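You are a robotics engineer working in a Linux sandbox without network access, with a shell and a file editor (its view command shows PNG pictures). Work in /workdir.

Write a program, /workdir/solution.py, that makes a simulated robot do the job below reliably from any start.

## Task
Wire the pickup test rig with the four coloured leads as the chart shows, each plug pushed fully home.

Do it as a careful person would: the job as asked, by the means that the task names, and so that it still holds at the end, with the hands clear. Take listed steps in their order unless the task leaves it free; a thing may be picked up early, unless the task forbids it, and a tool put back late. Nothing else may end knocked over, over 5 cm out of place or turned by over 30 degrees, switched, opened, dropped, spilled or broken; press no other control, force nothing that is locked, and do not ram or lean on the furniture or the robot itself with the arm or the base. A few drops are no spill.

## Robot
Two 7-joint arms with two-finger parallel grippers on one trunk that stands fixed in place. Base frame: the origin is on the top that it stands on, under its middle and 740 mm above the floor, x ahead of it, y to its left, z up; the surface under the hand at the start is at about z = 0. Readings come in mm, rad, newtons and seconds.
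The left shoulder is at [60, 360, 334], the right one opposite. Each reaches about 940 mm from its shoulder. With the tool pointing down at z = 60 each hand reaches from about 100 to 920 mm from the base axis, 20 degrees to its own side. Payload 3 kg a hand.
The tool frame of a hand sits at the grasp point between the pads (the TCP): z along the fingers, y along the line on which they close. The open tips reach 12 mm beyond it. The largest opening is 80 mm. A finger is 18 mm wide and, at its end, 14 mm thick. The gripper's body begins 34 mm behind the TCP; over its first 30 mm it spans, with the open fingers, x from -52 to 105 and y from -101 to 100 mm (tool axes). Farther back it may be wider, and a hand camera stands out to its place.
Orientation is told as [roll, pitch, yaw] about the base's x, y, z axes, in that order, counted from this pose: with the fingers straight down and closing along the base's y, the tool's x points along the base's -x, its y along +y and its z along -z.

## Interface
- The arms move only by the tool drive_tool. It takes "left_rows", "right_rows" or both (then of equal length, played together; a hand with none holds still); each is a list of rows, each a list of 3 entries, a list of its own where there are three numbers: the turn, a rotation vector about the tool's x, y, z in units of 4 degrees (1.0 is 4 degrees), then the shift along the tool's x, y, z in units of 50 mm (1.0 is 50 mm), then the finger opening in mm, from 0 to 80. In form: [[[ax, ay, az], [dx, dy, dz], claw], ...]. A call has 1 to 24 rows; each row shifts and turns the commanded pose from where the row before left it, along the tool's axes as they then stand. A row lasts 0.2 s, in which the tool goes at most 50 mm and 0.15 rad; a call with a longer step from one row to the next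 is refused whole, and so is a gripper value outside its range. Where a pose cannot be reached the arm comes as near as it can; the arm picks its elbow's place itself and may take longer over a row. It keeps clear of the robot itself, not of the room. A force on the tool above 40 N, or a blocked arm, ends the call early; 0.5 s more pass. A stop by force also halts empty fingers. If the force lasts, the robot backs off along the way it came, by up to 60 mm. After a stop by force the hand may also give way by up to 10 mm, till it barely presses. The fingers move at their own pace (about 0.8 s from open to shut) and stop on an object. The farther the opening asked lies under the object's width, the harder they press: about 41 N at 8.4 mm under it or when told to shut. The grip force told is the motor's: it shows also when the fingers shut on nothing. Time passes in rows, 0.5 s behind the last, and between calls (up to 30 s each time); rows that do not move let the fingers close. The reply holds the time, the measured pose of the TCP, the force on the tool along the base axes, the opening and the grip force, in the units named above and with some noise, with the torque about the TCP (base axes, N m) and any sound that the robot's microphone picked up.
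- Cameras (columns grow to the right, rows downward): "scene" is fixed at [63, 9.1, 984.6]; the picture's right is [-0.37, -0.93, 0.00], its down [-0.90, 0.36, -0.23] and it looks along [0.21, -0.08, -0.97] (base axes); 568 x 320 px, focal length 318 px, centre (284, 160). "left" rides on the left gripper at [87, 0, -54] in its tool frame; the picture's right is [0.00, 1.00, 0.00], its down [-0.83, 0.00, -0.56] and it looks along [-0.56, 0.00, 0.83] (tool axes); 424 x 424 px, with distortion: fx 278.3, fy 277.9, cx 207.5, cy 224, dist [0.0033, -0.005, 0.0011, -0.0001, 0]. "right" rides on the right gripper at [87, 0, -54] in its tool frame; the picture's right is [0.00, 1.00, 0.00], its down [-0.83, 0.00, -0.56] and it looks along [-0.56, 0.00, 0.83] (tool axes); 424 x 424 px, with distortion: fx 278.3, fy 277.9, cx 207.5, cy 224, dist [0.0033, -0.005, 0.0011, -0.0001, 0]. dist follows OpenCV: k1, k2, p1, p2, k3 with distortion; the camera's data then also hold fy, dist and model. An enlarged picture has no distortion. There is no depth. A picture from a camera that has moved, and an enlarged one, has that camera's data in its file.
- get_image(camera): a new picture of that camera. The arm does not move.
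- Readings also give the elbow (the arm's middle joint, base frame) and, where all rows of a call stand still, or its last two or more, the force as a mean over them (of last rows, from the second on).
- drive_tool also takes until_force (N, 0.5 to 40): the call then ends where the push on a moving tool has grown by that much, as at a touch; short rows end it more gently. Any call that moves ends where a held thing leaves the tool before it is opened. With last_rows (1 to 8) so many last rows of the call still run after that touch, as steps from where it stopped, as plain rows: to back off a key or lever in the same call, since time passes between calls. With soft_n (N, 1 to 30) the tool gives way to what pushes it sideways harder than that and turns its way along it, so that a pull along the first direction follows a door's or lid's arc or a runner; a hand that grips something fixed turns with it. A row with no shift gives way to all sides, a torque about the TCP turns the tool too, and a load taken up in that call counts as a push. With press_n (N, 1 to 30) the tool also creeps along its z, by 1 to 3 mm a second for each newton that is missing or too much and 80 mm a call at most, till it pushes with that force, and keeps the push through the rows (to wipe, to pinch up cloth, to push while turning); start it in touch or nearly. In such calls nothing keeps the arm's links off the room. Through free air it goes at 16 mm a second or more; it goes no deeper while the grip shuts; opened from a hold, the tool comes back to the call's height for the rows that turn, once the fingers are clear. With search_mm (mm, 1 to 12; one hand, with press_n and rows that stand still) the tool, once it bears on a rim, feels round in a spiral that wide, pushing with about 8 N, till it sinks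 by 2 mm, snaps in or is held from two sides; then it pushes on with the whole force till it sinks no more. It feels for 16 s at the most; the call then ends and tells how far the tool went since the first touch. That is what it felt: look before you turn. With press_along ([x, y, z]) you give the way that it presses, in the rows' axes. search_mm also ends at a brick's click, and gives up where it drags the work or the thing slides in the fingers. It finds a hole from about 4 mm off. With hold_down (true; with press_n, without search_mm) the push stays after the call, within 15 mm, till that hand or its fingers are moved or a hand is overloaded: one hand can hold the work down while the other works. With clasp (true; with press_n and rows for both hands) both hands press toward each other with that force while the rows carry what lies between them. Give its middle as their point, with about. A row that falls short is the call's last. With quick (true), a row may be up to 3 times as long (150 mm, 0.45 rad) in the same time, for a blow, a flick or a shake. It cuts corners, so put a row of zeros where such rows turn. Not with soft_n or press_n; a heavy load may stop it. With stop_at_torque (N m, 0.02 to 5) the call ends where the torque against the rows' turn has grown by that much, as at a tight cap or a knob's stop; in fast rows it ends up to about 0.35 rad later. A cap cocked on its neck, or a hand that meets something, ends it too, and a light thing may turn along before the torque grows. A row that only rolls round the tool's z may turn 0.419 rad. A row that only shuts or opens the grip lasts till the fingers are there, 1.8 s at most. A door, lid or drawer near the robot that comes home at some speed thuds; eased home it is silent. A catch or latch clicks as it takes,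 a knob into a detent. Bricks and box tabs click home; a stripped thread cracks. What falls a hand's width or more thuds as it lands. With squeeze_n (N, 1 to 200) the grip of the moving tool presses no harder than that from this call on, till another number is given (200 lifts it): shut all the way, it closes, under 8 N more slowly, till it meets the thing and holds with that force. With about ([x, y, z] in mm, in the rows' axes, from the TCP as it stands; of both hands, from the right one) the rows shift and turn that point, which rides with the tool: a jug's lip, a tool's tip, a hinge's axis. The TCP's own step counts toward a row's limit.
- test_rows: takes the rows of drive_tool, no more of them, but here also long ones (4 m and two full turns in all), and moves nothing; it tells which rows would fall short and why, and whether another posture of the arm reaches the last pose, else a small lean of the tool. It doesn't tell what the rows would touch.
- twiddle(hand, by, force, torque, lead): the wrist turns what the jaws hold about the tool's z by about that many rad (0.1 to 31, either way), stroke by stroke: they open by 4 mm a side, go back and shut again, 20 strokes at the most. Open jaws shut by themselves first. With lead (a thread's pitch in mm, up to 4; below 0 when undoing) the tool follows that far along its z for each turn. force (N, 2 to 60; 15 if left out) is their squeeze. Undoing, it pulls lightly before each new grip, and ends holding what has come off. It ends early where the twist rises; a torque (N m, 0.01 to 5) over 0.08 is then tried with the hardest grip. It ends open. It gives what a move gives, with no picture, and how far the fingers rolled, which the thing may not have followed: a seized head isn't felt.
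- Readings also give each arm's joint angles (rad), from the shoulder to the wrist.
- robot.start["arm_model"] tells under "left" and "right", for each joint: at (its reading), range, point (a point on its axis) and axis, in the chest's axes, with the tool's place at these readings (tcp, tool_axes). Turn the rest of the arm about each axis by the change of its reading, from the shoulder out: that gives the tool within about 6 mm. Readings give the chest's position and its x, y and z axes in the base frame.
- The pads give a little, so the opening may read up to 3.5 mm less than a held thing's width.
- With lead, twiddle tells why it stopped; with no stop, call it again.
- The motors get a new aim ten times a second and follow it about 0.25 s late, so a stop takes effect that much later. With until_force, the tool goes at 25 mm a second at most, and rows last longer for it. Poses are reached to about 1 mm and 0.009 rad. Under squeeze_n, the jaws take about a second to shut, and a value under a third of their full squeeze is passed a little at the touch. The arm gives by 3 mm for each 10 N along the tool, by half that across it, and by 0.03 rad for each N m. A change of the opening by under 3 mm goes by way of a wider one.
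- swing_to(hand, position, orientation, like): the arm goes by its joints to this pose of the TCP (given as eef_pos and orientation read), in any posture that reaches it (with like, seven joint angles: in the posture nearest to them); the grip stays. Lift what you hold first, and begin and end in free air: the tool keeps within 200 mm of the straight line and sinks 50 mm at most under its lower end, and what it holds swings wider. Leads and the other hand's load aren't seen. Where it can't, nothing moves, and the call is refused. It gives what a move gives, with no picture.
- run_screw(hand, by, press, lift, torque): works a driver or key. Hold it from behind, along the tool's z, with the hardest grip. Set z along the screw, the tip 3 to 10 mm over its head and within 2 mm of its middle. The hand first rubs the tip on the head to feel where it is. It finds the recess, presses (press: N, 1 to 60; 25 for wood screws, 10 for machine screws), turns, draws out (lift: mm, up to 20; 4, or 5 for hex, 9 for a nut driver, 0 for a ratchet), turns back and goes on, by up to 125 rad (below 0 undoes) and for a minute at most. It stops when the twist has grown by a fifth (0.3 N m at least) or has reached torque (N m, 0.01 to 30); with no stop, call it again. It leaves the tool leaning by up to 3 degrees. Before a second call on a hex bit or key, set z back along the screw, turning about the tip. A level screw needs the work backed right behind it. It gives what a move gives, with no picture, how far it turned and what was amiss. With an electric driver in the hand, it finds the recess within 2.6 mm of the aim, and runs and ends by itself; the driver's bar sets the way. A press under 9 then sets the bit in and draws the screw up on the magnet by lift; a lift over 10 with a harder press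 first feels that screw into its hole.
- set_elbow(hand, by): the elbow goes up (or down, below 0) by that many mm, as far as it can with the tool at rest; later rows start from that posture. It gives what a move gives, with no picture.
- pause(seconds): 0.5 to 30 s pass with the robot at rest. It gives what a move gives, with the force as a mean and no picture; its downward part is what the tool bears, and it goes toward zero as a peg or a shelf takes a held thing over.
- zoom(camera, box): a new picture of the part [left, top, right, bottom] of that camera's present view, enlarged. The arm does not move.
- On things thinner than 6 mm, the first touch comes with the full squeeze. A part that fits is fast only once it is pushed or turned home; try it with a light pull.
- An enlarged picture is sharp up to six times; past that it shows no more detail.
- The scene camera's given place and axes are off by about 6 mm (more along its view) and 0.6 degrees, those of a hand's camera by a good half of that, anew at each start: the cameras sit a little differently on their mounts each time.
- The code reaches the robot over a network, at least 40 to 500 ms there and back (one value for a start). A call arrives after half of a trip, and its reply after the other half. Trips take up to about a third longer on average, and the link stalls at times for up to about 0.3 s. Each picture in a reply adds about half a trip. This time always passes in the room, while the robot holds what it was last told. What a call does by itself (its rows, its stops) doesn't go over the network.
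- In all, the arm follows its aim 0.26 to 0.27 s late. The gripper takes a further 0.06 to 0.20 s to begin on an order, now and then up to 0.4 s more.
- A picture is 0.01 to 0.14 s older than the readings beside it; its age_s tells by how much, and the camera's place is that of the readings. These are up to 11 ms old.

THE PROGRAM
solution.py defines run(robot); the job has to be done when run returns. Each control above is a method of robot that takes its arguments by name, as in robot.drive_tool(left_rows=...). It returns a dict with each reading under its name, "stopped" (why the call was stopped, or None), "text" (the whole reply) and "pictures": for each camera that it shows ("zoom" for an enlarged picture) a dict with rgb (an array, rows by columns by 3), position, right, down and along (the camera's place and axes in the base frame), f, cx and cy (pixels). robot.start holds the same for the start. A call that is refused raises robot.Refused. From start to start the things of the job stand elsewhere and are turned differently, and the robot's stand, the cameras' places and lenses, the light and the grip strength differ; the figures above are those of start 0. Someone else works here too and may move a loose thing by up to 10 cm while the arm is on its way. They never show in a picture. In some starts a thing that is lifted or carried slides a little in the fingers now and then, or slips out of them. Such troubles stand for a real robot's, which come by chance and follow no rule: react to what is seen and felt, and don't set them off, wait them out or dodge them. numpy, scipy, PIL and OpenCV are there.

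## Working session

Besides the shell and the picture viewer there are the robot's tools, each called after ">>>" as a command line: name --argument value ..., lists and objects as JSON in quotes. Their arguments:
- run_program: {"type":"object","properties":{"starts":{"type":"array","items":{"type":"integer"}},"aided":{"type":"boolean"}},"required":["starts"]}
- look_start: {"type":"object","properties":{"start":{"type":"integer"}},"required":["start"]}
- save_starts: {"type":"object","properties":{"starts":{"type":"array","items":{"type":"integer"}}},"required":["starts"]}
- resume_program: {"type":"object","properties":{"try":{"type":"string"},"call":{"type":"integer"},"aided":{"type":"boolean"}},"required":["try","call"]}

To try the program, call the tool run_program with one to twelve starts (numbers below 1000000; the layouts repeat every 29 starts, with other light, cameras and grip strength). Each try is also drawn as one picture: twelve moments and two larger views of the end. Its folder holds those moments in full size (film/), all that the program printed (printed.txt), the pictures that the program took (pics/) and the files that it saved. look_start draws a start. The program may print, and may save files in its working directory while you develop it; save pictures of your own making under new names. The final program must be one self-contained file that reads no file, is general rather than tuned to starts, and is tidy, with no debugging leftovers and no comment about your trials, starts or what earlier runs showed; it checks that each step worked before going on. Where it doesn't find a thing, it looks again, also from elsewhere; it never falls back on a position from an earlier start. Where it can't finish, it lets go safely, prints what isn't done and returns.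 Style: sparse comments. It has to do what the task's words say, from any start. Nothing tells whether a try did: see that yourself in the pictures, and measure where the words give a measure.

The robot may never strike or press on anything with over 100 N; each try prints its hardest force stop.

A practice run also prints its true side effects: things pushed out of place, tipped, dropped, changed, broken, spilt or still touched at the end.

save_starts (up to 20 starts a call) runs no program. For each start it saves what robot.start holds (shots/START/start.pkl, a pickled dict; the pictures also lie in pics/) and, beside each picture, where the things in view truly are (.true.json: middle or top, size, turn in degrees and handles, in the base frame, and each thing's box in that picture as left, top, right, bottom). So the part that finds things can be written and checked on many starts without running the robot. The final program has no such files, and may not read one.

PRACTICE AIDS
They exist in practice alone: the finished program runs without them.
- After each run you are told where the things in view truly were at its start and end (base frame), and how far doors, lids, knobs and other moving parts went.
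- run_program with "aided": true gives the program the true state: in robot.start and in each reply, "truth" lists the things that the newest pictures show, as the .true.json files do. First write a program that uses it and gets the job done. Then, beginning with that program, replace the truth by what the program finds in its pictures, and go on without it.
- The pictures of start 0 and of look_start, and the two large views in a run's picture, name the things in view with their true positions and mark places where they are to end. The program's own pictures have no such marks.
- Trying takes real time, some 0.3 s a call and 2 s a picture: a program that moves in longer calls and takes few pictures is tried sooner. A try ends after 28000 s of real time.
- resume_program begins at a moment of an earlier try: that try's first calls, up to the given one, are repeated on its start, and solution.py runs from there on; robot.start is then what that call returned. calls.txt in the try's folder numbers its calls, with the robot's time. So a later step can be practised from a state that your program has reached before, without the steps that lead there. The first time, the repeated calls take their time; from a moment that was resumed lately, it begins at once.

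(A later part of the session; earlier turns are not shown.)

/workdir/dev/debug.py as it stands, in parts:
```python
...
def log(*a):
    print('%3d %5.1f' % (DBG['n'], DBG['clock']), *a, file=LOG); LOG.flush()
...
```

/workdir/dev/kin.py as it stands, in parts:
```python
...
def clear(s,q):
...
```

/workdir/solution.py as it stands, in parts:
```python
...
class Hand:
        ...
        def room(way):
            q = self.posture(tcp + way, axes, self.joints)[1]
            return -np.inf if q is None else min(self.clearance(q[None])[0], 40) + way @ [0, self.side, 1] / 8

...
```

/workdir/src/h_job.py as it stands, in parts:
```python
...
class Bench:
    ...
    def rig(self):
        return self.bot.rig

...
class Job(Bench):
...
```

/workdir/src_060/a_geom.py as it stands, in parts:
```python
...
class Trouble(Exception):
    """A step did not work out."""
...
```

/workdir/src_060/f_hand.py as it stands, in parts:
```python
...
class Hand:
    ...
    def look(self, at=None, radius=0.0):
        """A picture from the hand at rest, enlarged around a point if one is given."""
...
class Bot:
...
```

View /workdir/runs/060_start1065/film.png

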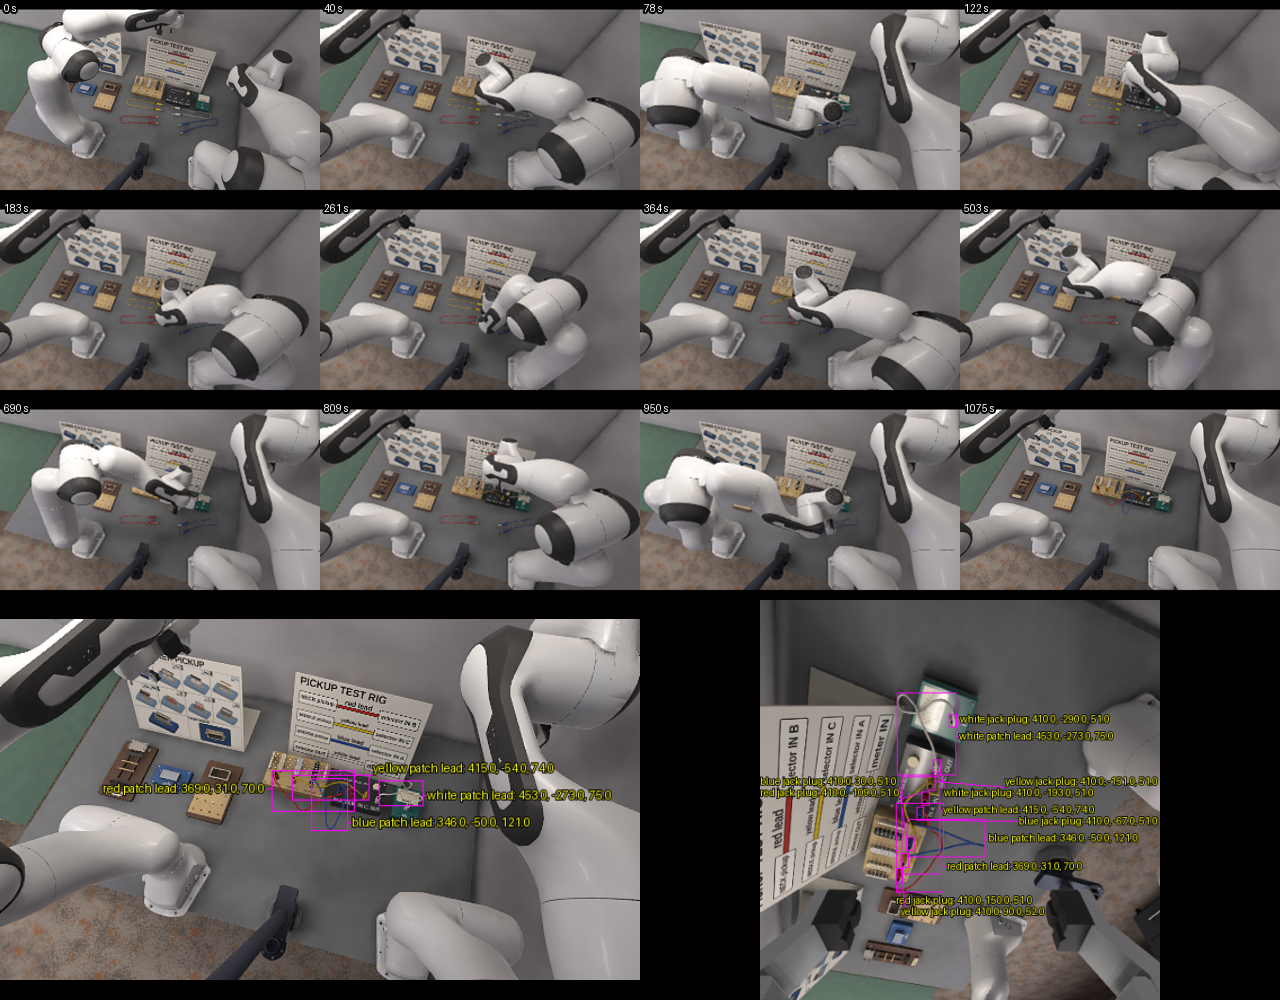

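```bash
cd /workdir && ls runs/060_start1065 && ls runs/060_start1065/film && head -5 runs/060_start1065/calls.txt && grep -n -i -E "stop|force" runs/060_start1065/calls.txt | grep -v until_force | head -20; cat dev/t41.py
```

```text
calls.txt
film
film.png
pics
printed.txt
solution.py
00_0s.png
01_40s.png
02_78s.png
03_122s.png
04_183s.png
05_261s.png
06_364s.png
07_503s.png
08_690s.png
09_809s.png
10_950s.png
11_1075s.png
1 1.5 s drive_tool
2 5.5 s swing_to
3 6.7 s drive_tool
4 9.7 s swing_to
5 13.7 s swing_to
# pictures of a run that are zoomed on a point: python3 dev/t41.py RUNDIR x y lo hi [cols size radius]
import sys,glob,cv2,os,json,numpy as np
sys.path.insert(0,'dev'); from grid import grid
run=sys.argv[1]; P=np.array([float(sys.argv[2]),float(sys.argv[3]),55]); lo,hi=int(sys.argv[4]),int(sys.argv[5])
cols,size,rad=(list(map(int,sys.argv[6:9])) or [5,270,60])
L=[l.split() for l in open(f'runs/{run}/calls.txt')]
zs=[i for i,l in enumerate(L) if l[3]=='zoom']
files=sorted(glob.glob(f'runs/{run}/pics/*_zoom.png'),key=lambda f:int(os.path.basename(f).split('_')[0]))
ims=[]
for i,f in zip(zs,files):
    if not lo<=i+1<=hi: continue
    c=json.load(open(f[:-3]+'json')); c=c.get('camera',c) if isinstance(c.get('camera'),dict) else c
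    d=np.array([c[k] for k in('right','down','along')])@(P-c['position'])
    u=np.array([c['cx'],c['cy']])+c['f']*d[:2]/d[2]; r=c['f']*rad/d[2]
    im=cv2.imread(f); h,w=im.shape[:2]
    if d[2]>0 and 0.15*w<u[0]<0.85*w and 0.15*h<u[1]<0.85*h and c['f']/d[2]>float(os.environ.get('RES',2)):
        M=np.array([[size/2/r,0,size/2-u[0]*size/2/r],[0,size/2/r,size/2-u[1]*size/2/r]])
        im=cv2.warpAffine(im,M,(size,size),flags=cv2.INTER_CUBIC); im=np.clip(im*1.35,0,255).astype(np.uint8)
        cv2.putText(im,f'{i+1}',(5,20),0,0.6,(0,255,0),2); ims.append(im)
print(len(ims)); ims=ims[::int(os.environ.get('SKIP',1))][:int(os.environ.get('N',20))]
cv2.imwrite('v/t.png',grid(ims,cols,size))
```

```bash
cd /workdir && RES=2.5 python3 dev/t41.py 060_start1065 410 90 480 700 5 250 45; awk '{d=$2-p; p=$2; printf "%s:%s%.1f ", $1, substr($4,1,1), d} NR%25==0{print ""}' runs/060_start1065/calls.txt | sed -n 1,28p; cat runs/060_start1065/printed.txt
```

```text
0
1:d1.5 2:s4.0 3:d1.2 4:s3.0 5:s4.0 6:z0.1 7:s2.2 8:z0.0 9:s2.2 10:z0.0 11:s2.0 12:z0.1 13:d3.7 14:s2.3 15:z0.1 16:z0.1 17:s3.8 18:z0.1 19:s2.2 20:z0.1 21:s1.6 22:z0.1 23:s2.0 24:z0.1 25:d3.7 
26:s2.0 27:z0.1 28:z0.1 29:s6.3 30:z0.0 31:z0.2 32:z0.1 33:s4.7 34:z0.1 35:z0.1 36:z0.5 37:z0.1 38:z0.2 39:z0.1 40:s3.4 41:d1.4 42:s1.0 43:z0.1 44:s1.5 45:d3.0 46:d1.2 47:d5.3 48:d3.6 49:s2.6 50:s2.2 
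51:d1.2 52:s0.9 53:d2.2 54:d1.2 55:d1.2 56:d1.4 57:s4.7 58:d1.4 59:s3.2 60:s1.1 61:s0.9 62:d1.6 63:d3.4 64:d1.4 65:s0.9 66:d4.9 67:s3.6 68:d1.2 69:z0.1 70:z0.1 71:z0.1 72:z0.1 73:z0.5 74:z0.1 75:s4.5 
76:z0.1 77:z0.1 78:z0.6 79:z0.1 80:z0.3 81:z0.1 82:z0.2 83:z0.1 84:z0.2 85:z0.1 86:s4.1 87:z0.4 88:s5.0 89:d1.2 90:s1.1 91:z0.1 92:s1.6 93:d2.6 94:d1.4 95:d1.4 96:d3.8 97:d1.6 98:d1.0 99:d7.8 100:s4.8 
101:d1.2 102:z0.0 103:z0.1 104:z0.2 105:z0.1 106:z0.5 107:z0.2 108:z0.6 109:z0.1 110:z0.2 111:z0.1 112:s2.7 113:d1.4 114:s1.3 115:z0.0 116:d1.5 117:s1.2 118:d3.0 119:d1.1 120:d0.8 121:d4.7 122:s1.1 123:d2.8 124:d1.0 125:d0.7 
126:d7.8 127:s2.2 128:d1.2 129:z0.1 130:z0.1 131:z0.1 132:z0.1 133:z0.6 134:z0.1 135:s3.7 136:d1.4 137:s1.2 138:z0.1 139:d1.5 140:s1.1 141:d3.0 142:d1.0 143:d0.8 144:d4.7 145:s1.2 146:d2.8 147:d1.0 148:d0.8 149:d8.0 150:s2.7 
151:d1.4 152:z0.1 153:z0.1 154:z0.1 155:z0.1 156:z0.4 157:z0.2 158:s4.4 159:z0.1 160:z0.1 161:z0.5 162:z0.1 163:z0.3 164:z0.1 165:s4.1 166:z0.4 167:s2.6 168:d1.4 169:s1.2 170:z0.1 171:s2.1 172:d3.0 173:d1.2 174:d1.3 175:d2.9 
176:d1.6 177:d1.2 178:d8.2 179:s1.6 180:s1.5 181:d1.4 182:z0.1 183:z0.1 184:z0.1 185:z0.1 186:z0.8 187:z0.1 188:s4.1 189:d1.3 190:s1.2 191:z0.0 192:s1.8 193:d3.0 194:d1.2 195:d5.3 196:d3.6 197:s1.4 198:s2.2 199:d1.2 200:s0.9 
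201:d2.2 202:d1.2 203:d1.2 204:d1.4 205:s3.0 206:d1.2 207:s2.5 208:s1.1 209:s0.9 210:d1.7 211:d3.4 212:d2.0 213:s0.9 214:d2.2 215:d4.7 216:s3.6 217:d1.4 218:z0.0 219:z0.1 220:z0.2 221:z0.1 222:z0.1 223:z0.1 224:z0.2 225:z0.2 
226:z0.2 227:z0.1 228:s2.7 229:d1.4 230:s1.2 231:z0.1 232:s1.6 233:d3.0 234:d1.2 235:d5.3 236:d3.5 237:s1.6 238:s2.3 239:d1.4 240:s0.9 241:d2.2 242:d1.2 243:d1.2 244:d1.4 245:s2.7 246:d1.1 247:s2.6 248:s1.1 249:s0.9 250:d1.2 
251:d5.2 252:d3.4 253:d1.4 254:s0.9 255:d4.7 256:s3.9 257:d1.4 258:z0.1 259:z0.1 260:z0.1 261:z0.1 262:z0.1 263:z0.2 264:z0.1 265:z0.1 266:z0.3 267:z0.1 268:s4.7 269:z0.1 270:z0.1 271:z0.3 272:z0.1 273:z0.2 274:z0.1 275:s4.3 
276:z0.3 277:s2.5 278:d1.2 279:s1.2 280:z0.0 281:d3.8 282:s2.1 283:d1.2 284:z0.0 285:z0.1 286:z0.2 287:z0.1 288:z0.1 289:z0.1 290:z0.2 291:z0.1 292:z0.2 293:z0.1 294:s4.7 295:z0.1 296:z0.1 297:z0.3 298:z0.1 299:z0.2 300:z0.1 
301:s4.4 302:z0.3 303:s2.5 304:d1.6 305:s1.2 306:z0.0 307:d3.8 308:s2.1 309:d1.2 310:z0.0 311:z0.1 312:z0.2 313:z0.1 314:z0.1 315:z0.1 316:z0.2 317:z0.1 318:z0.3 319:z0.1 320:s4.6 321:z0.1 322:z0.1 323:z0.2 324:z0.1 325:z0.3 
326:z0.1 327:s4.3 328:z0.3 329:s7.7 330:d1.4 331:s1.0 332:s1.1 333:d1.8 334:d1.2 335:d7.0 336:d7.3 337:d1.0 338:d8.3 339:s2.6 340:d1.6 341:z0.0 342:z0.2 343:z0.1 344:z0.1 345:z0.2 346:z0.1 347:z0.1 348:z0.1 349:s4.6 350:z0.0 
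351:z0.1 352:z0.5 353:z0.1 354:z0.3 355:z0.1 356:z0.2 357:z0.1 358:s4.4 359:z0.0 360:s9.7 361:d1.4 362:s1.1 363:d1.6 364:d1.2 365:d6.1 366:d8.8 367:d1.0 368:d8.3 369:s1.5 370:s1.6 371:d1.3 372:z0.1 373:z0.1 374:z0.2 375:z0.1 
376:z0.1 377:z0.1 378:z0.2 379:z0.1 380:z0.4 381:z0.1 382:s2.6 383:s1.7 384:d1.4 385:s1.3 386:z0.1 387:s1.8 388:d3.0 389:d1.0 390:d5.2 391:d3.6 392:s1.7 393:s2.2 394:s2.1 395:d1.7 396:s1.0 397:d2.2 398:d1.2 399:d1.4 400:d1.4 
401:s2.3 402:s3.5 403:d1.2 404:s3.1 405:s1.1 406:s0.9 407:d1.6 408:d3.4 409:d1.4 410:s0.8 411:d1.0 412:d3.4 413:d2.1 414:s0.8 415:d1.4 416:d3.4 417:d2.0 418:s1.0 419:d1.5 420:d1.3 421:d4.2 422:s3.7 423:d1.4 424:z0.1 425:z0.1 
426:z0.2 427:z0.1 428:s4.1 429:z0.1 430:s4.1 431:s3.9 432:z0.1 433:s3.9 434:z0.1 435:z0.1 436:s4.4 437:d1.4 438:s1.0 439:d2.0 440:d1.4 441:s0.9 442:s0.9 443:d0.7 444:s0.9 445:s0.8 446:d0.8 447:s0.9 448:s0.9 449:s0.9 450:d2.6 
451:d5.5 452:d2.3 453:s1.4 454:s0.9 455:d1.4 456:d6.8 457:d3.4 458:d1.9 459:s0.9 460:d1.0 461:d3.4 462:d2.1 463:s0.9 464:d1.0 465:d3.4 466:d1.7 467:s0.9 468:d4.8 469:s4.3 470:d1.4 471:z0.1 472:z0.1 473:z0.1 474:z0.1 475:s4.1 
476:z0.1 477:s3.5 478:z0.0 479:s1.9 480:z0.1 481:z0.1 482:z0.1 483:z0.1 484:z0.5 485:z0.1 486:s4.9 487:d1.4 488:s0.9 489:z0.1 490:s2.0 491:d1.6 492:d1.2 493:d3.7 494:d3.6 495:s1.9 496:s2.1 497:d1.2 498:s1.0 499:d2.5 500:d1.2 
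501:d1.2 502:d1.4 503:s2.5 504:s2.9 505:d1.2 506:s3.0 507:s1.0 508:s1.0 509:d1.0 510:d7.0 511:d3.4 512:d2.0 513:s1.1 514:d2.2 515:d4.5 516:s3.9 517:d1.4 518:z0.0 519:z0.2 520:z0.1 521:z0.1 522:z0.2 523:z0.1 524:z0.1 525:z0.1 
526:z0.3 527:z0.1 528:z0.3 529:z0.1 530:s3.2 531:d1.4 532:s1.2 533:z0.0 534:s1.9 535:d3.0 536:d1.0 537:d5.3 538:d3.6 539:s3.2 540:s2.3 541:d1.5 542:s0.9 543:d2.2 544:d1.2 545:d1.2 546:d1.4 547:s4.6 548:d1.2 549:s3.2 550:s1.1 
551:s0.9 552:d1.7 553:d3.4 554:d1.4 555:s1.0 556:d4.8 557:s3.8 558:d1.4 559:z0.0 560:z0.1 561:z0.2 562:z0.1 563:z0.2 564:z0.1 565:z0.2 566:z0.1 567:z0.4 568:z0.1 569:s3.8 570:d1.4 571:s1.2 572:z0.1 573:s1.7 574:d3.0 575:d1.2 
576:d5.3 577:d3.6 578:s2.2 579:s2.3 580:d1.2 581:s0.9 582:d2.2 583:d1.2 584:d1.2 585:d1.4 586:s4.7 587:d1.2 588:s3.8 589:s1.0 590:s0.9 591:d1.7 592:d3.4 593:d1.6 594:s0.9 595:d4.8 596:s4.2 597:d1.2 598:z0.1 599:z0.1 600:z0.2 
601:z0.1 602:z0.2 603:z0.1 604:z0.1 605:z0.2 606:z0.5 607:z0.1 608:z0.3 609:z0.1 610:s3.7 611:d1.4 612:s1.1 613:z0.0 614:s1.6 615:d3.0 616:d1.0 617:d5.3 618:d3.6 619:s2.0 620:s2.3 621:d1.2 622:s1.0 623:d2.2 624:d1.2 625:d1.2 
626:d1.4 627:s4.6 628:d1.2 629:s3.5 630:s1.0 631:s0.9 632:d1.8 633:d3.4 634:d1.4 635:s0.9 636:d4.9 637:s3.9 638:d1.4 639:z0.1 640:z0.1 641:z0.2 642:z0.1 643:z0.2 644:z0.1 645:z0.1 646:z0.1 647:z0.6 648:z0.1 649:s5.5 650:d1.4 
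651:s1.1 652:z0.0 653:s1.5 654:d3.0 655:d1.2 656:d5.3 657:d3.8 658:s1.6 659:s2.3 660:d1.2 661:s1.0 662:d2.2 663:d1.1 664:d1.2 665:d1.4 666:s4.7 667:d1.2 668:s3.5 669:s1.0 670:s0.9 671:d1.8 672:d3.4 673:d1.4 674:s0.9 675:d4.8 
676:s4.2 677:d1.3 678:z0.1 679:z0.1 680:z0.2 681:z0.1 682:z0.3 683:z0.1 The yellow lead needs another try: the fingers did not get hold of the lead.
The white lead needs another try: the fingers did not get hold of the lead.
The yellow lead needs another try: the plug is not where it was seen.
The yellow lead needs another try: the plug is not where it was seen.
The plug in selector IN C may not be home and is pressed again.
All plugs are home.
  File "/workdir/dev/t41.py", line 21, in <module>
    cv2.imwrite('v/t.png',grid(ims,cols,size))
                          ~~~~^^^^^^^^^^^^^^^
  File "/workdir/dev/grid.py", line 8, in grid
    W=max(r.shape[1] for r in rows)
ValueError: max() iterable argument is empty
```

View /workdir/v/t.png

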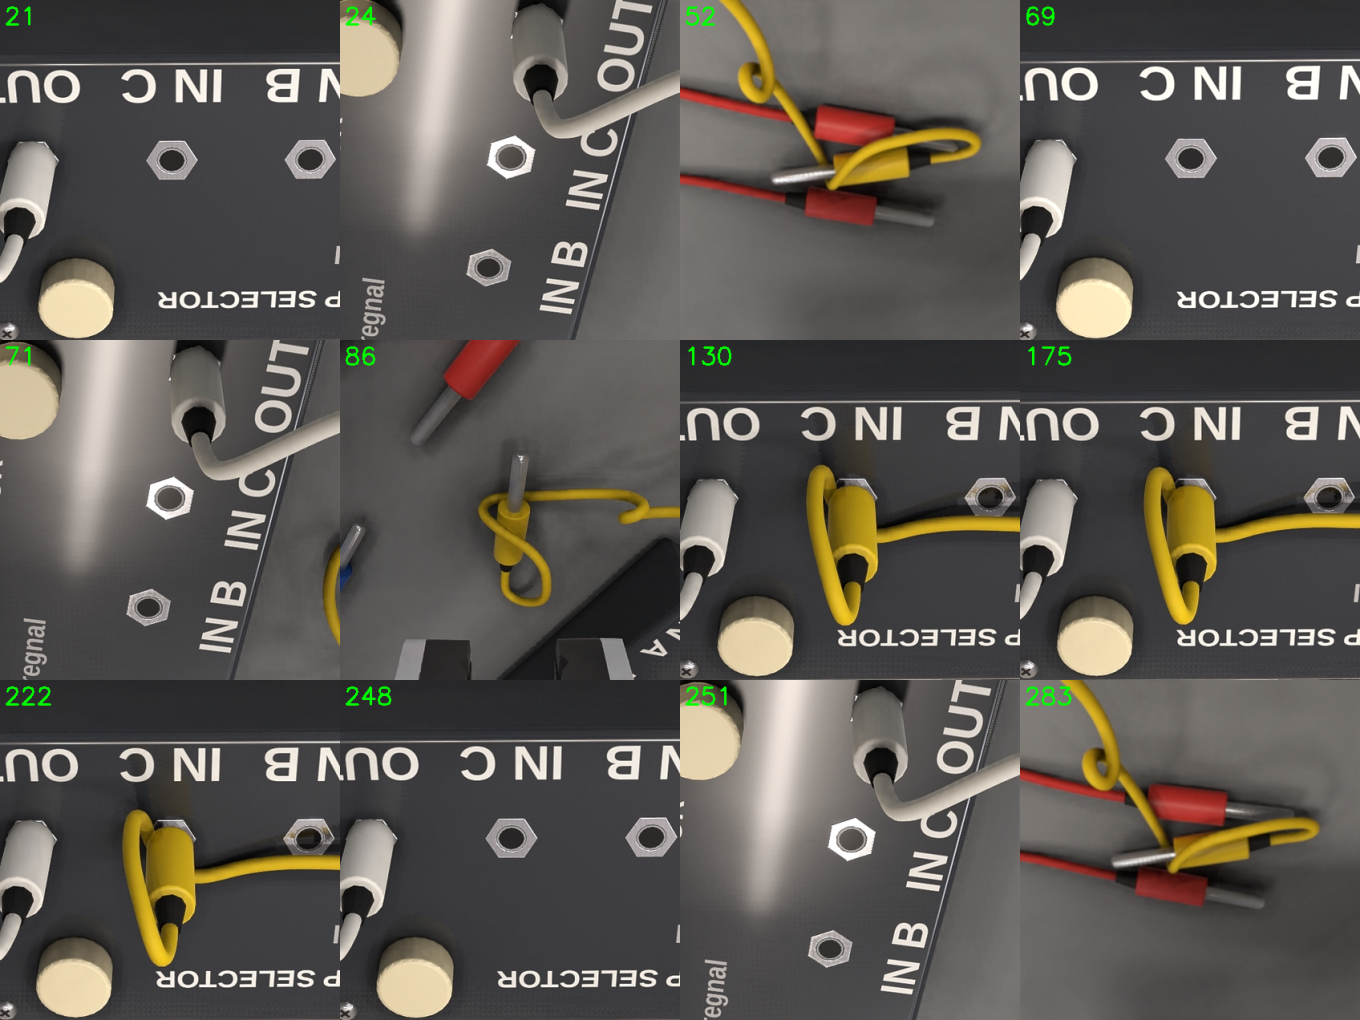

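```bash
cd /workdir && ls runs/060_start1065/pics | wc -l; ls runs/060_start1065/pics | tail -8; ls runs/060_start1065/pics | head -5; grep -c zoom runs/060_start1065/calls.txt; rm v/t.png; RES=1.2 python3 dev/t41.py 060_start1065 410 90 1 700 5 250 45
```

```text
498
736_zoom.json
736_zoom.png
737_zoom.json
737_zoom.png
738_zoom.json
738_zoom.png
739_zoom.json
739_zoom.png
000_left.json
000_left.png
000_right.json
000_right.png
000_scene.json
246
36
```

```bash
cd /workdir && RES=1.2 python3 dev/t41.py 060_start1065 410 90 250 700 6 220 45
```

```text
34
```

View /workdir/v/t.png

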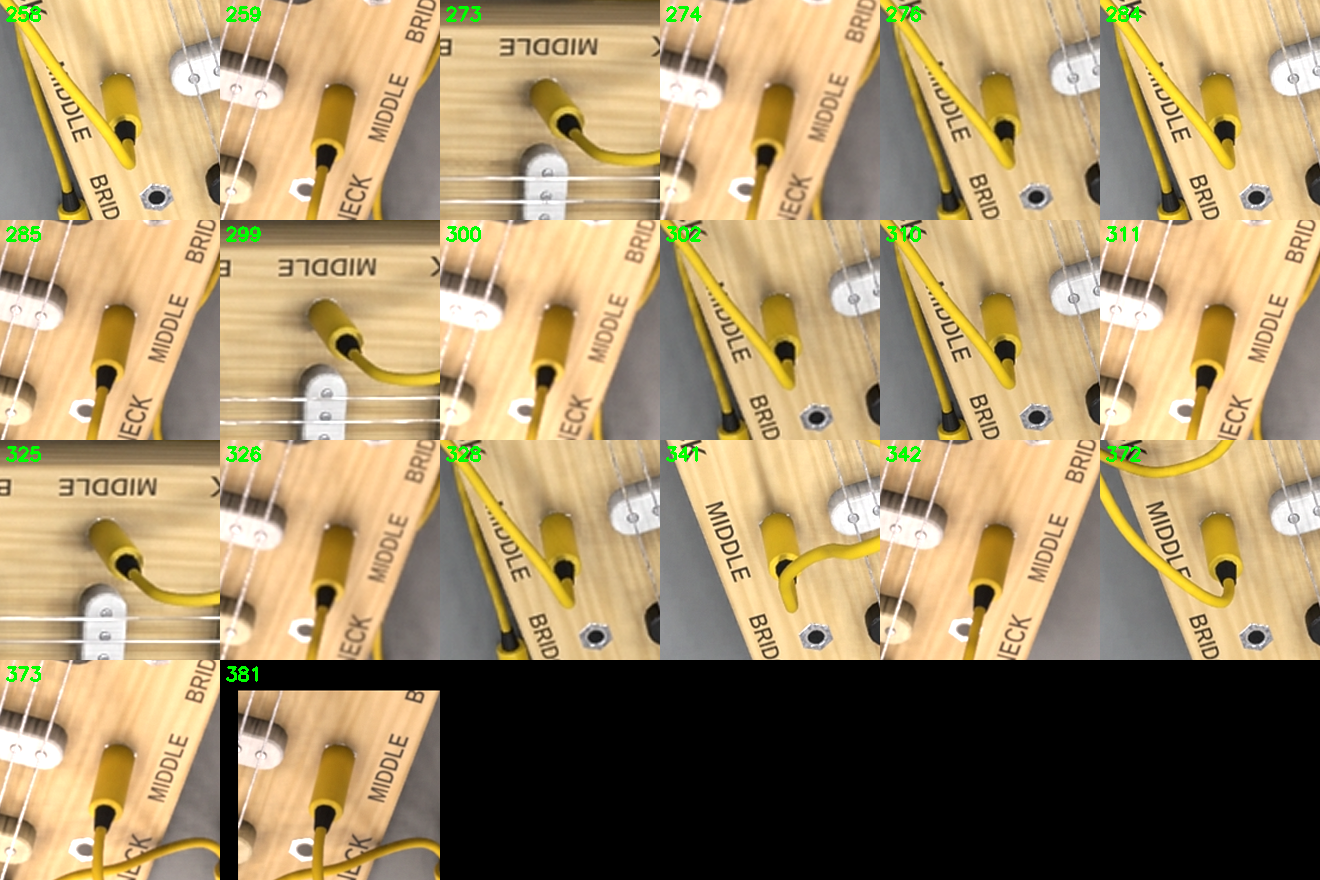

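```bash
cd /workdir && RES=1.2 python3 dev/t41.py 060_start1065 410 90 400 700 7 190 70; cp v/t.png v/t1.png; RES=1.2 python3 dev/t41.py 060_start1065 410 -151 380 530 7 190 70; python3 -c "
import cv2,numpy as np
a,b=cv2.imread('v/t1.png'),cv2.imread('v/t.png'); w=max(a.shape[1],b.shape[1])
p=lambda i:np.pad(i,((0,0),(0,w-i.shape[1]),(0,0)))
cv2.imwrite('v/t.png',np.vstack([p(a),p(b)]))"
```

```text
14
12
```

View /workdir/v/t.png

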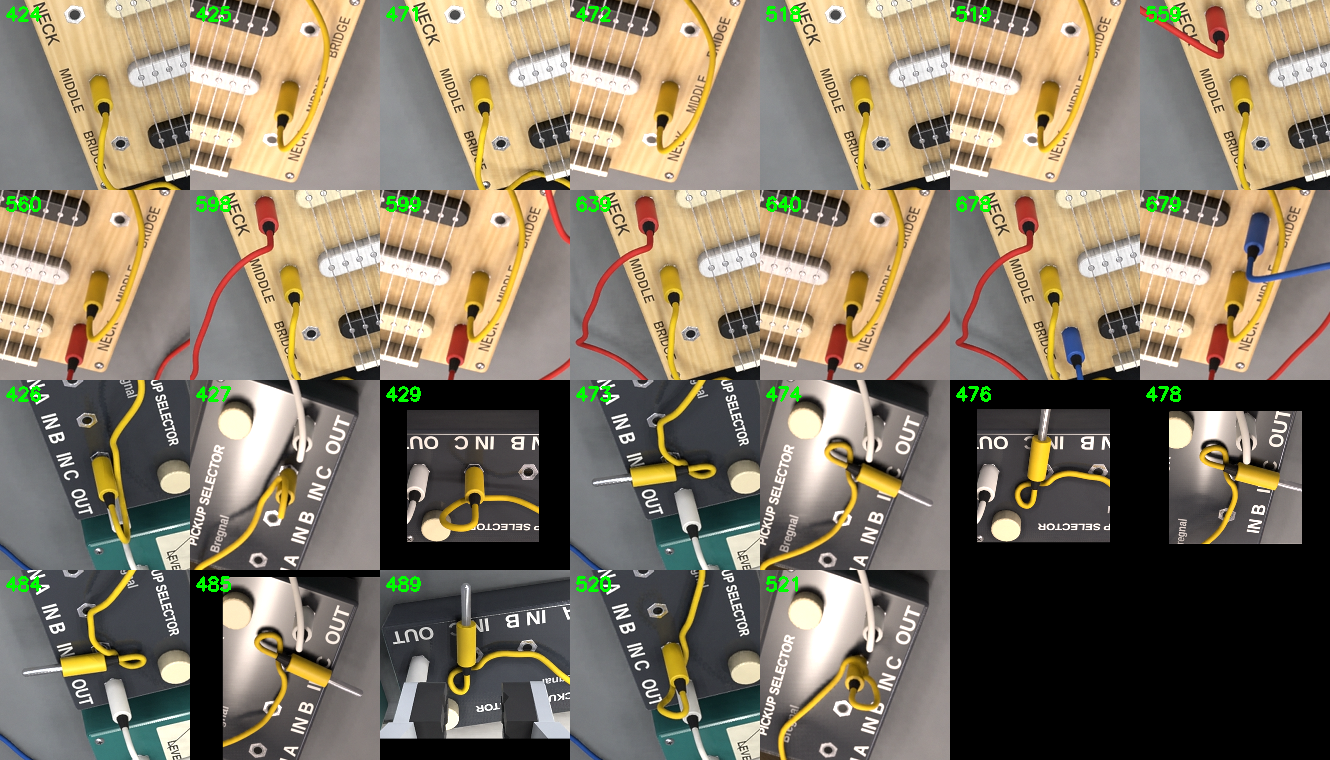

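```bash
cd /workdir; ls runs | tail -30 | tr '\n' ' '; ls runs/058_start2056; ls runs/058_start2056/pics | grep -c true; grep -n -m3 -i "truth\|true" runs/058_start2056/log.txt | cut -c1-400
```

```text
053_start1003 054_start1061 055_start1061 056_start1061 057_start1061 058_start2006 058_start2007 058_start2008 058_start2018 058_start2022 058_start2027 058_start2035 058_start2037 058_start2047 058_start2056 058_start2066 058_start2076 059_start2056 060_start1064 060_start1065 060_start1066 060_start1067 060_start1068 060_start1069 060_start1070 060_start1071 060_start1072 060_start1073 060_start1074 060_start1075 calls.txt
dbg.pkl
film
film.png
log.txt
pics
printed.txt
solution.py
0
49: 39  62.6       truth [([306.0, -224.0, 7.0], 90), ([346.0, -221.0, 7.0], 90)]
65: 46  79.7 < close_on True
93: 66 130.0 < withdraw True
```

```bash
cd /workdir && grep -n "def standing_height" -A32 src/d_plug.py; cat mk.sh; ls dev | tr '\n' ' '
```

```text
167:def standing_height(home, views):
168-    """How far a plug in a socket stands above its home at least, or None if it is not there.
169-
170-    It is known by its dark cable relief in the middle of the barrel's coloured end.
171-    """
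172-    heights, face = np.arange(-4, 26, 0.25), BARREL_REAR + 3
173-    ring = [[face, 5.7 * np.sin(a), 5.7 * np.cos(a), 0] for a in np.radians(np.arange(-90, 91, 30))]
174-    relief = [[face - s, n, r, 0] for s, r in ((1, 3.0), (3, 2.5), (5, 2.0)) for n in (-1.5, 0, 1.5)]
175-    found = []
176-    for view in views:
177-        points = probe_points(view, home.middle + heights[:, None] * Z, np.tile(-Z, (len(heights), 1)),
178-                              np.array(ring + relief, float))
179-        light, colour = (np.split(view.sample(view.map(name), points), [len(ring)], 1)
180-                         for name in ("light", home.colour))
181-        scores = (light[0].mean(1) - light[1].mean(1)) * (0.4 + 0.6 * ramp(colour[0].mean(1), 0, 0.3))
182-        scores *= view.sees(points).all(1)
183-        if scores.max() > 0.6:
184-            slant = np.linalg.norm(unit(home.middle - view.eye)[:2])
185-            found.append((scores.max() * slant, heights[scores.argmax()] - 1.2 / (slant + 0.01)))
186-    return max(found)[1] if found else None
#!/bin/bash
# mk.sh [extra files]: builds solution.py with the development wrapper
cat src/*.py dev/debug.py "$@" > solution.py; python3 -m py_compile solution.py
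base.py debug.py e1.py e2.py e3.py e4.py e5.py e6.py e7.py ed.py ev.py grid.py k1.py k2.py kin.py lib.py lim.py m1.py m2.py m3.py m4.py m5.py mkres.py mkres2.py mkres3.py p.py res2.py res3.py res_data.py sl.sh t1.py t10.py t11.py t12.py t13.py t14.py t15.py t16.py t17.py t18.py t19.py t2.py t20.py t21.py t22.py t23.py t24.py t25.py t26.py t3.py t30.py t31.py t32.py t33.py t34.py t4.py t40.py t41.py t42.py t43.py t44.py t45.py t46.py t5.py t6.py t7.py t8.py t9.py tail_views.py vf.py vt.py x1.py x10.py x11.py x12.py x2.py x3.py x4.py x5.py x6.py x7.py x8.py x9.py 
```

```bash
cd /workdir
cat dev/mkres3.py; echo ------; cat dev/res3.py | cut -c1-220; echo ------; cat dev/x12.py | cut -c1-220; echo -----; cat dev/debug.py | cut -c1-200
```

```text
# mkres3.py CALIB_RUNDIR "SEATED" K -> dev/res3.py: resumes the real job with a calibration from a short logged run (dev/x7.py)
import sys,pickle,numpy as np
st=pickle.load(open('/workdir/shots/0/start.pkl','rb')); d=pickle.load(open(f'/workdir/runs/{sys.argv[1]}/dbg.pkl','rb'))
def plain(v): return v.tolist() if isinstance(v,np.ndarray) else {k:plain(x) for k,x in v.items()} if isinstance(v,dict) else [plain(x) for x in v] if isinstance(v,(list,tuple)) else float(v) if isinstance(v,np.floating) else v
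open('/workdir/dev/res3.py','w').write('RES = %r\nSEATED, K = %s, %s\n'%(plain(dict(arm_model=st['arm_model'],cams=d['cams'],rig=d['rig'])),sys.argv[2],sys.argv[3])+'''
_spy_init = Spy.__init__
def _res_init(s, robot):
    _spy_init(s, robot); s.start = dict(robot.start); s.start['arm_model'] = RES['arm_model']
    s.start['pictures'] = {c: robot.get_image(camera=c)['pictures'][c] for c in ('left', 'right')}
Spy.__init__ = _res_init
def main(job):
    job.bot.rig = Rig(*RES['rig'])
    for h in job.bot.hands:
        for k, v in RES['cams'][h.name].items(): setattr(h.camera, k, np.array(v) if isinstance(v, list) else v)
        job.serves[h] = [k for k in range(8) if all(h.posture(*job.over(k, by_barrel(None), z))[0] < 4 for z in (115, -SEAT_DEPTH))]
    job.wiring = dict(white=[6, 7], yellow=[1, 5], red=[0, 4], blue=[2, 3])
    for k in SEATED: job.seated[k] = job.home(k); job.tolerance[k] = SNAPPED
    job.tolerance[K] = UNHEARD
    job.locate_rig = lambda: None; job.learn_wiring = job.inspect
    Job.run(job)
''')
------
RES = {'arm_model': {'left': {'at': [0.39689, 0.18186, 0.06754, 1.87972, -0.01396, 1.08053, 0.47002], 'range': [[-2.86234, 2.86234], [-1.72788, 1.72788], [-2.86234, 2.86234], [0.10472, 3.03687], [-2.86234, 2.86234], [-0.
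SEATED, K = [6,7,1], 5

_spy_init = Spy.__init__
def _res_init(s, robot):
    _spy_init(s, robot); s.start = dict(robot.start); s.start['arm_model'] = RES['arm_model']
    s.start['pictures'] = {c: robot.get_image(camera=c)['pictures'][c] for c in ('left', 'right')}
Spy.__init__ = _res_init
def main(job):
    job.bot.rig = Rig(*RES['rig'])
    for h in job.bot.hands:
        for k, v in RES['cams'][h.name].items(): setattr(h.camera, k, np.array(v) if isinstance(v, list) else v)
        job.serves[h] = [k for k in range(8) if all(h.posture(*job.over(k, by_barrel(None), z))[0] < 4 for z in (115, -SEAT_DEPTH))]
    job.wiring = dict(white=[6, 7], yellow=[1, 5], red=[0, 4], blue=[2, 3])
    for k in SEATED: job.seated[k] = job.home(k); job.tolerance[k] = SNAPPED
    job.tolerance[K] = UNHEARD
    job.locate_rig = lambda: None; job.learn_wiring = job.inspect
    Job.run(job)
------
_run = Job.run
def _first(self):
    hand = self.bot.left; hand.claw = 0.0
    self.setbacks[5] = 3
    self.lay_down(hand, 'yellow'); self.recover('yellow')
    _run(self)
Job.run = _first
_step = Job.step
def step(self, leads):
    DBG['steps'] = DBG.get('steps', 0) + 1
    if DBG['steps'] > 4 or leads[0] != 'yellow': raise Trouble('enough')
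    return _step(self, leads)
Job.step = step
-----


# ---------------- development wrapper ----------------
import pickle, time, traceback, functools
np.set_printoptions(precision=1, suppress=True, linewidth=200)
JOB = []; LOG = open('log.txt', 'w'); DBG = dict(views=[], events=[], n=0, clock=0, truth=None)
def log(*a):
    print('%3d %5.1f' % (DBG['n'], DBG['clock']), *a, file=LOG); LOG.flush()
def show(v):
    if isinstance(v, Plug): return '<%s %s %s %.2f>' % (v.colour, v.middle, np.array2string(v.axis, precision=3), v.score)
    if isinstance(v, Grasp): return '<G %s %s %s>' % (v.hand.name, v.tcp, (v.grip.width, v.grip.reach, v.opening, np.array(Rotation.from_matrix(v.axes@DOWN).as_euler('xyz',True)), round(float(v.cost),
    if isinstance(v, Hand): return v.name
    if isinstance(v, View): return 'v%d' % v.number
    if isinstance(v, (list, tuple)): return '[' + ' '.join(show(x) for x in v) + ']'
    if isinstance(v, float): return '%.1f' % v
    return str(v)[:90] if not hasattr(v, '__next__') else ''
class Spy:
    def __init__(s, robot): s._r = robot; s.start = robot.start; s.Refused = robot.Refused
    def __getattr__(s, name):
        def f(**kw):
            try: r = getattr(s._r, name)(**kw)
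            except s.Refused as e:
                log('     . REFUSED', name, np.array(kw.get('position', 0)), np.array(kw.get('like', 0)), str(e)[:60]); raise
            DBG['n'] += 1; DBG['clock'] = r.get('clock', DBG['clock'])
            if name in ('zoom', 'get_image'): DBG['truth'] = r.get('truth')
            elif name == 'test_rows':
                if 'short' in r['text']: log('   test', r['text'][:130])
            else:
                extra = [l.split('; the commanded')[0][:150] for l in r['text'].split('\n') if not l.startswith(('left_', 'right_', 'chest', 'clock', 'stops so', 'hardest press')) and 'joints allow' n
                opts = {k: v for k, v in kw.items() if not k.endswith('_rows') and k not in ('press_along', 'like', 'orientation', 'hand', 'position')}
                if 'position' in kw: opts = 'swing err %s' % (np.array(r[kw['hand'] + '_eef_pos']) - kw['position'])
                for h in ('left', 'right'):
                    if h + '_rows' in kw or kw.get('hand') == h:
                        log('     .', h[0], len(kw.get(h + '_rows', [])), opts or '', np.array(r[h + '_eef_pos']), 'F', np.array(r[h + '_force']),
                            'g', r[h + '_finger_gap'], 'q', np.array(r[h + '_joint angles']), *extra)
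            return r
        return f
def traced(cls, name, args=True):
    inner = getattr(cls, name)
    @functools.wraps(inner)
    def f(self, *a, **k):
        log('>', name, show([x for x in a if not isinstance(x, list)]) if args else '')
        try: r = inner(self, *a, **k)
        except Trouble as t:
            log('!!', name, t)
            if not hasattr(t, 'seen'):
                t.seen = 1
                if name in ('hand_over', 'insert', 'take', 'look_again', 'lift', 'reseat'): [self.bot.robot.get_image(camera=c) for c in ('left', 'right')]
            raise
        if r is not None: log('<', name, show(r)[:400] if name != 'view_rig' else '')
        if name == 'find': log('      truth', [t[1:] for t in DBG['plugs'] if t[0] == a[0]])
        if name == 'learn_wiring': log('   wiring', self.wiring, [v for v in self.serves.values()])
        if name == 'inspect': log('   seated', sorted(self.seated), self.high)
        return r
    setattr(cls, name, f)
for _n in 'view_rig learn_wiring look_at_socket inspect find unblock look_again close_on take lift open_spot carry relocate hand_over push_home withdraw insert plug_in rake free_socket reseat wire fet
_plan = plan_grasp
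def plan_grasp(*a):
    t = time.process_time(); g = _plan(*a); log('   plan', show(a[0][0][1][0]) if a[0] else '', show(g), '%.1fs' % (time.process_time() - t)); return g
_trace = trace_cable
def trace_cable(plug, views, *a):
    p = _trace(plug, views, *a); DBG['events'].append(('trace', vars(plug), [v.number for v in views], p)); log('   trace', len(p) * 6, p[0], p[-1], p[::5, 2].round()); return p
_height = standing_height
def standing_height(home, views):
    h = _height(home, views); T = [t[1][2] for t in DBG['plugs'] if t[0] == home.colour and np.linalg.norm((t[1] - home.middle)[:2]) < 6]
    log('   height', home.colour, round(home.middle[1]), show(h), T); return h
_look = Hand.look
def look(self, *a, **k):
    v = _look(self, *a, **k); v.number = DBG['n']
    import sys
    tag = sys._getframe(1).f_code.co_name
    if tag.startswith('<'): tag = sys._getframe(2).f_code.co_name
    T = DBG['truth']; T = T.get('things', T) if isinstance(T, dict) else T
    plugs = [(t['name'].split()[0], t['centre'], t.get('tilt')) for t in T or [] if 'plug' in t['name']]; DBG['plugs'] = plugs
    DBG['views'].append(dict(n=v.number, tag=tag, hand=self.name, f=v.f, centre=v.centre, hands=v.hands, truth=plugs, seated={k: p.colour for k, p in JOB[0].seated.items()}))
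    log('   look', self.name, tag, 'x%.1f' % (v.f / self.camera.f))
    return v
Hand.look = look
def run(robot):
    job = Job(Spy(robot)); JOB.append(job); t0 = time.time()
    try:
        globals().get('main', Job.run)(job); job.report(); print(dict(job.setbacks))
    except Exception:
        traceback.print_exc(file=LOG); print(traceback.format_exc()[-400:])
    finally:
        rig = job.bot.rig
        pickle.dump(dict(views=DBG['views'], events=DBG['events'], rig=rig and (*rig.origin[:2], rig.yaw),
                         cams={h.name: vars(h.camera) for h in job.bot.hands}), open('dbg.pkl', 'wb'))
        log('real', round(time.time() - t0)); LOG.close()
```

```bash
cd /workdir && cat dev/x7.py; ./mk.sh dev/x7.py
```

```text
def main(job):
    for hand in job.bot.hands:
        hand.claw = 80.0
        hand.shift(np.array([-20, 0, max(10, 380 - hand.pose[0][2])]), 45)
        hand.park()
    job.locate_rig()
```

>>> run_program --starts '[1065]' --aided true

```text
start 1065: the program ran to its end; ended at 43 s after 28 calls; force stops 0; side effects: none; picture: runs/061_start1065/film.png
truly, at the start (base frame, mm): red patch lead middle [209.0, 125.0, 3.0]; red jack plug middle [219.0, -12.0, 7.0], turned -160.0 degrees; red jack plug middle [258.0, -3.0, 7.0], turned -10.0 degrees; yellow patch lead middle [326.0, 117.0, 3.0]; yellow jack plug middle [314.0, -19.0, 7.0], turned -170.0 degrees; yellow jack plug middle [354.0, -17.0, 7.0], turned -164.0 degrees; blue patch lead middle [297.0, -320.0, 3.0]; blue jack plug middle [211.0, -209.0, 7.0], turned 22.0 degrees; blue jack plug middle [257.0, -193.0, 7.0], turned -44.0 degrees; white patch lead middle [348.0, -267.0, 4.0]; white jack plug middle [312.0, -138.0, 7.0], turned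 -161.0 degrees; white jack plug middle [357.0, -127.0, 7.0], turned -175.0 degrees; wiring chart middle [604.0, -63.0, 133.0], turned -93.0 degrees
truly, at the end (base frame, mm): red patch lead middle [209.0, 125.0, 3.0]; red jack plug middle [219.0, -12.0, 7.0], turned -160.0 degrees; red jack plug middle [258.0, -3.0, 7.0], turned -10.0 degrees; yellow patch lead middle [326.0, 117.0, 3.0]; yellow jack plug middle [314.0, -19.0, 7.0], turned -170.0 degrees; yellow jack plug middle [354.0, -17.0, 7.0], turned -164.0 degrees; blue patch lead middle [297.0, -320.0, 3.0]; blue jack plug middle [211.0, -209.0, 7.0], turned 22.0 degrees; blue jack plug middle [257.0, -193.0, 7.0], turned -44.0 degrees; white patch lead middle [348.0, -267.0, 4.0]; white jack plug middle [312.0, -138.0, 7.0], turned -161.0 degrees; white jack plug middle [357.0, -127.0, 7.0], turned -175.0 degrees
Not done: no lead is wired.
{}
```

```bash
cd /workdir && python3 dev/mkres3.py 061_start1065 "[6,7,1]" 5 && cat > dev/x13.py <<'E'
def step(self, leads): raise Trouble('enough')
Job.step = step
_call = Bot.call
WATCH = []
def watch(bot, tool, **kw):
    r = _call(bot, tool, **kw)
    if WATCH:
        hand = WATCH[0]
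        hand.look(bot.rig.sockets[5] + 25 * Z, 90)
        log('      TRUE', [t[1:] for t in DBG['plugs'] if t[0] == 'yellow'], 'stopped', r['stopped'])
    return r
Bot.call = watch
_free = Job.free_socket
def free_socket(self, hand, held, k):
    WATCH.append(hand.other)
    try: return _free(self, hand, held, k)
    finally: WATCH.clear()
Job.free_socket = free_socket
E
./mk.sh dev/res3.py dev/x13.py
```

```text
(no output)
```

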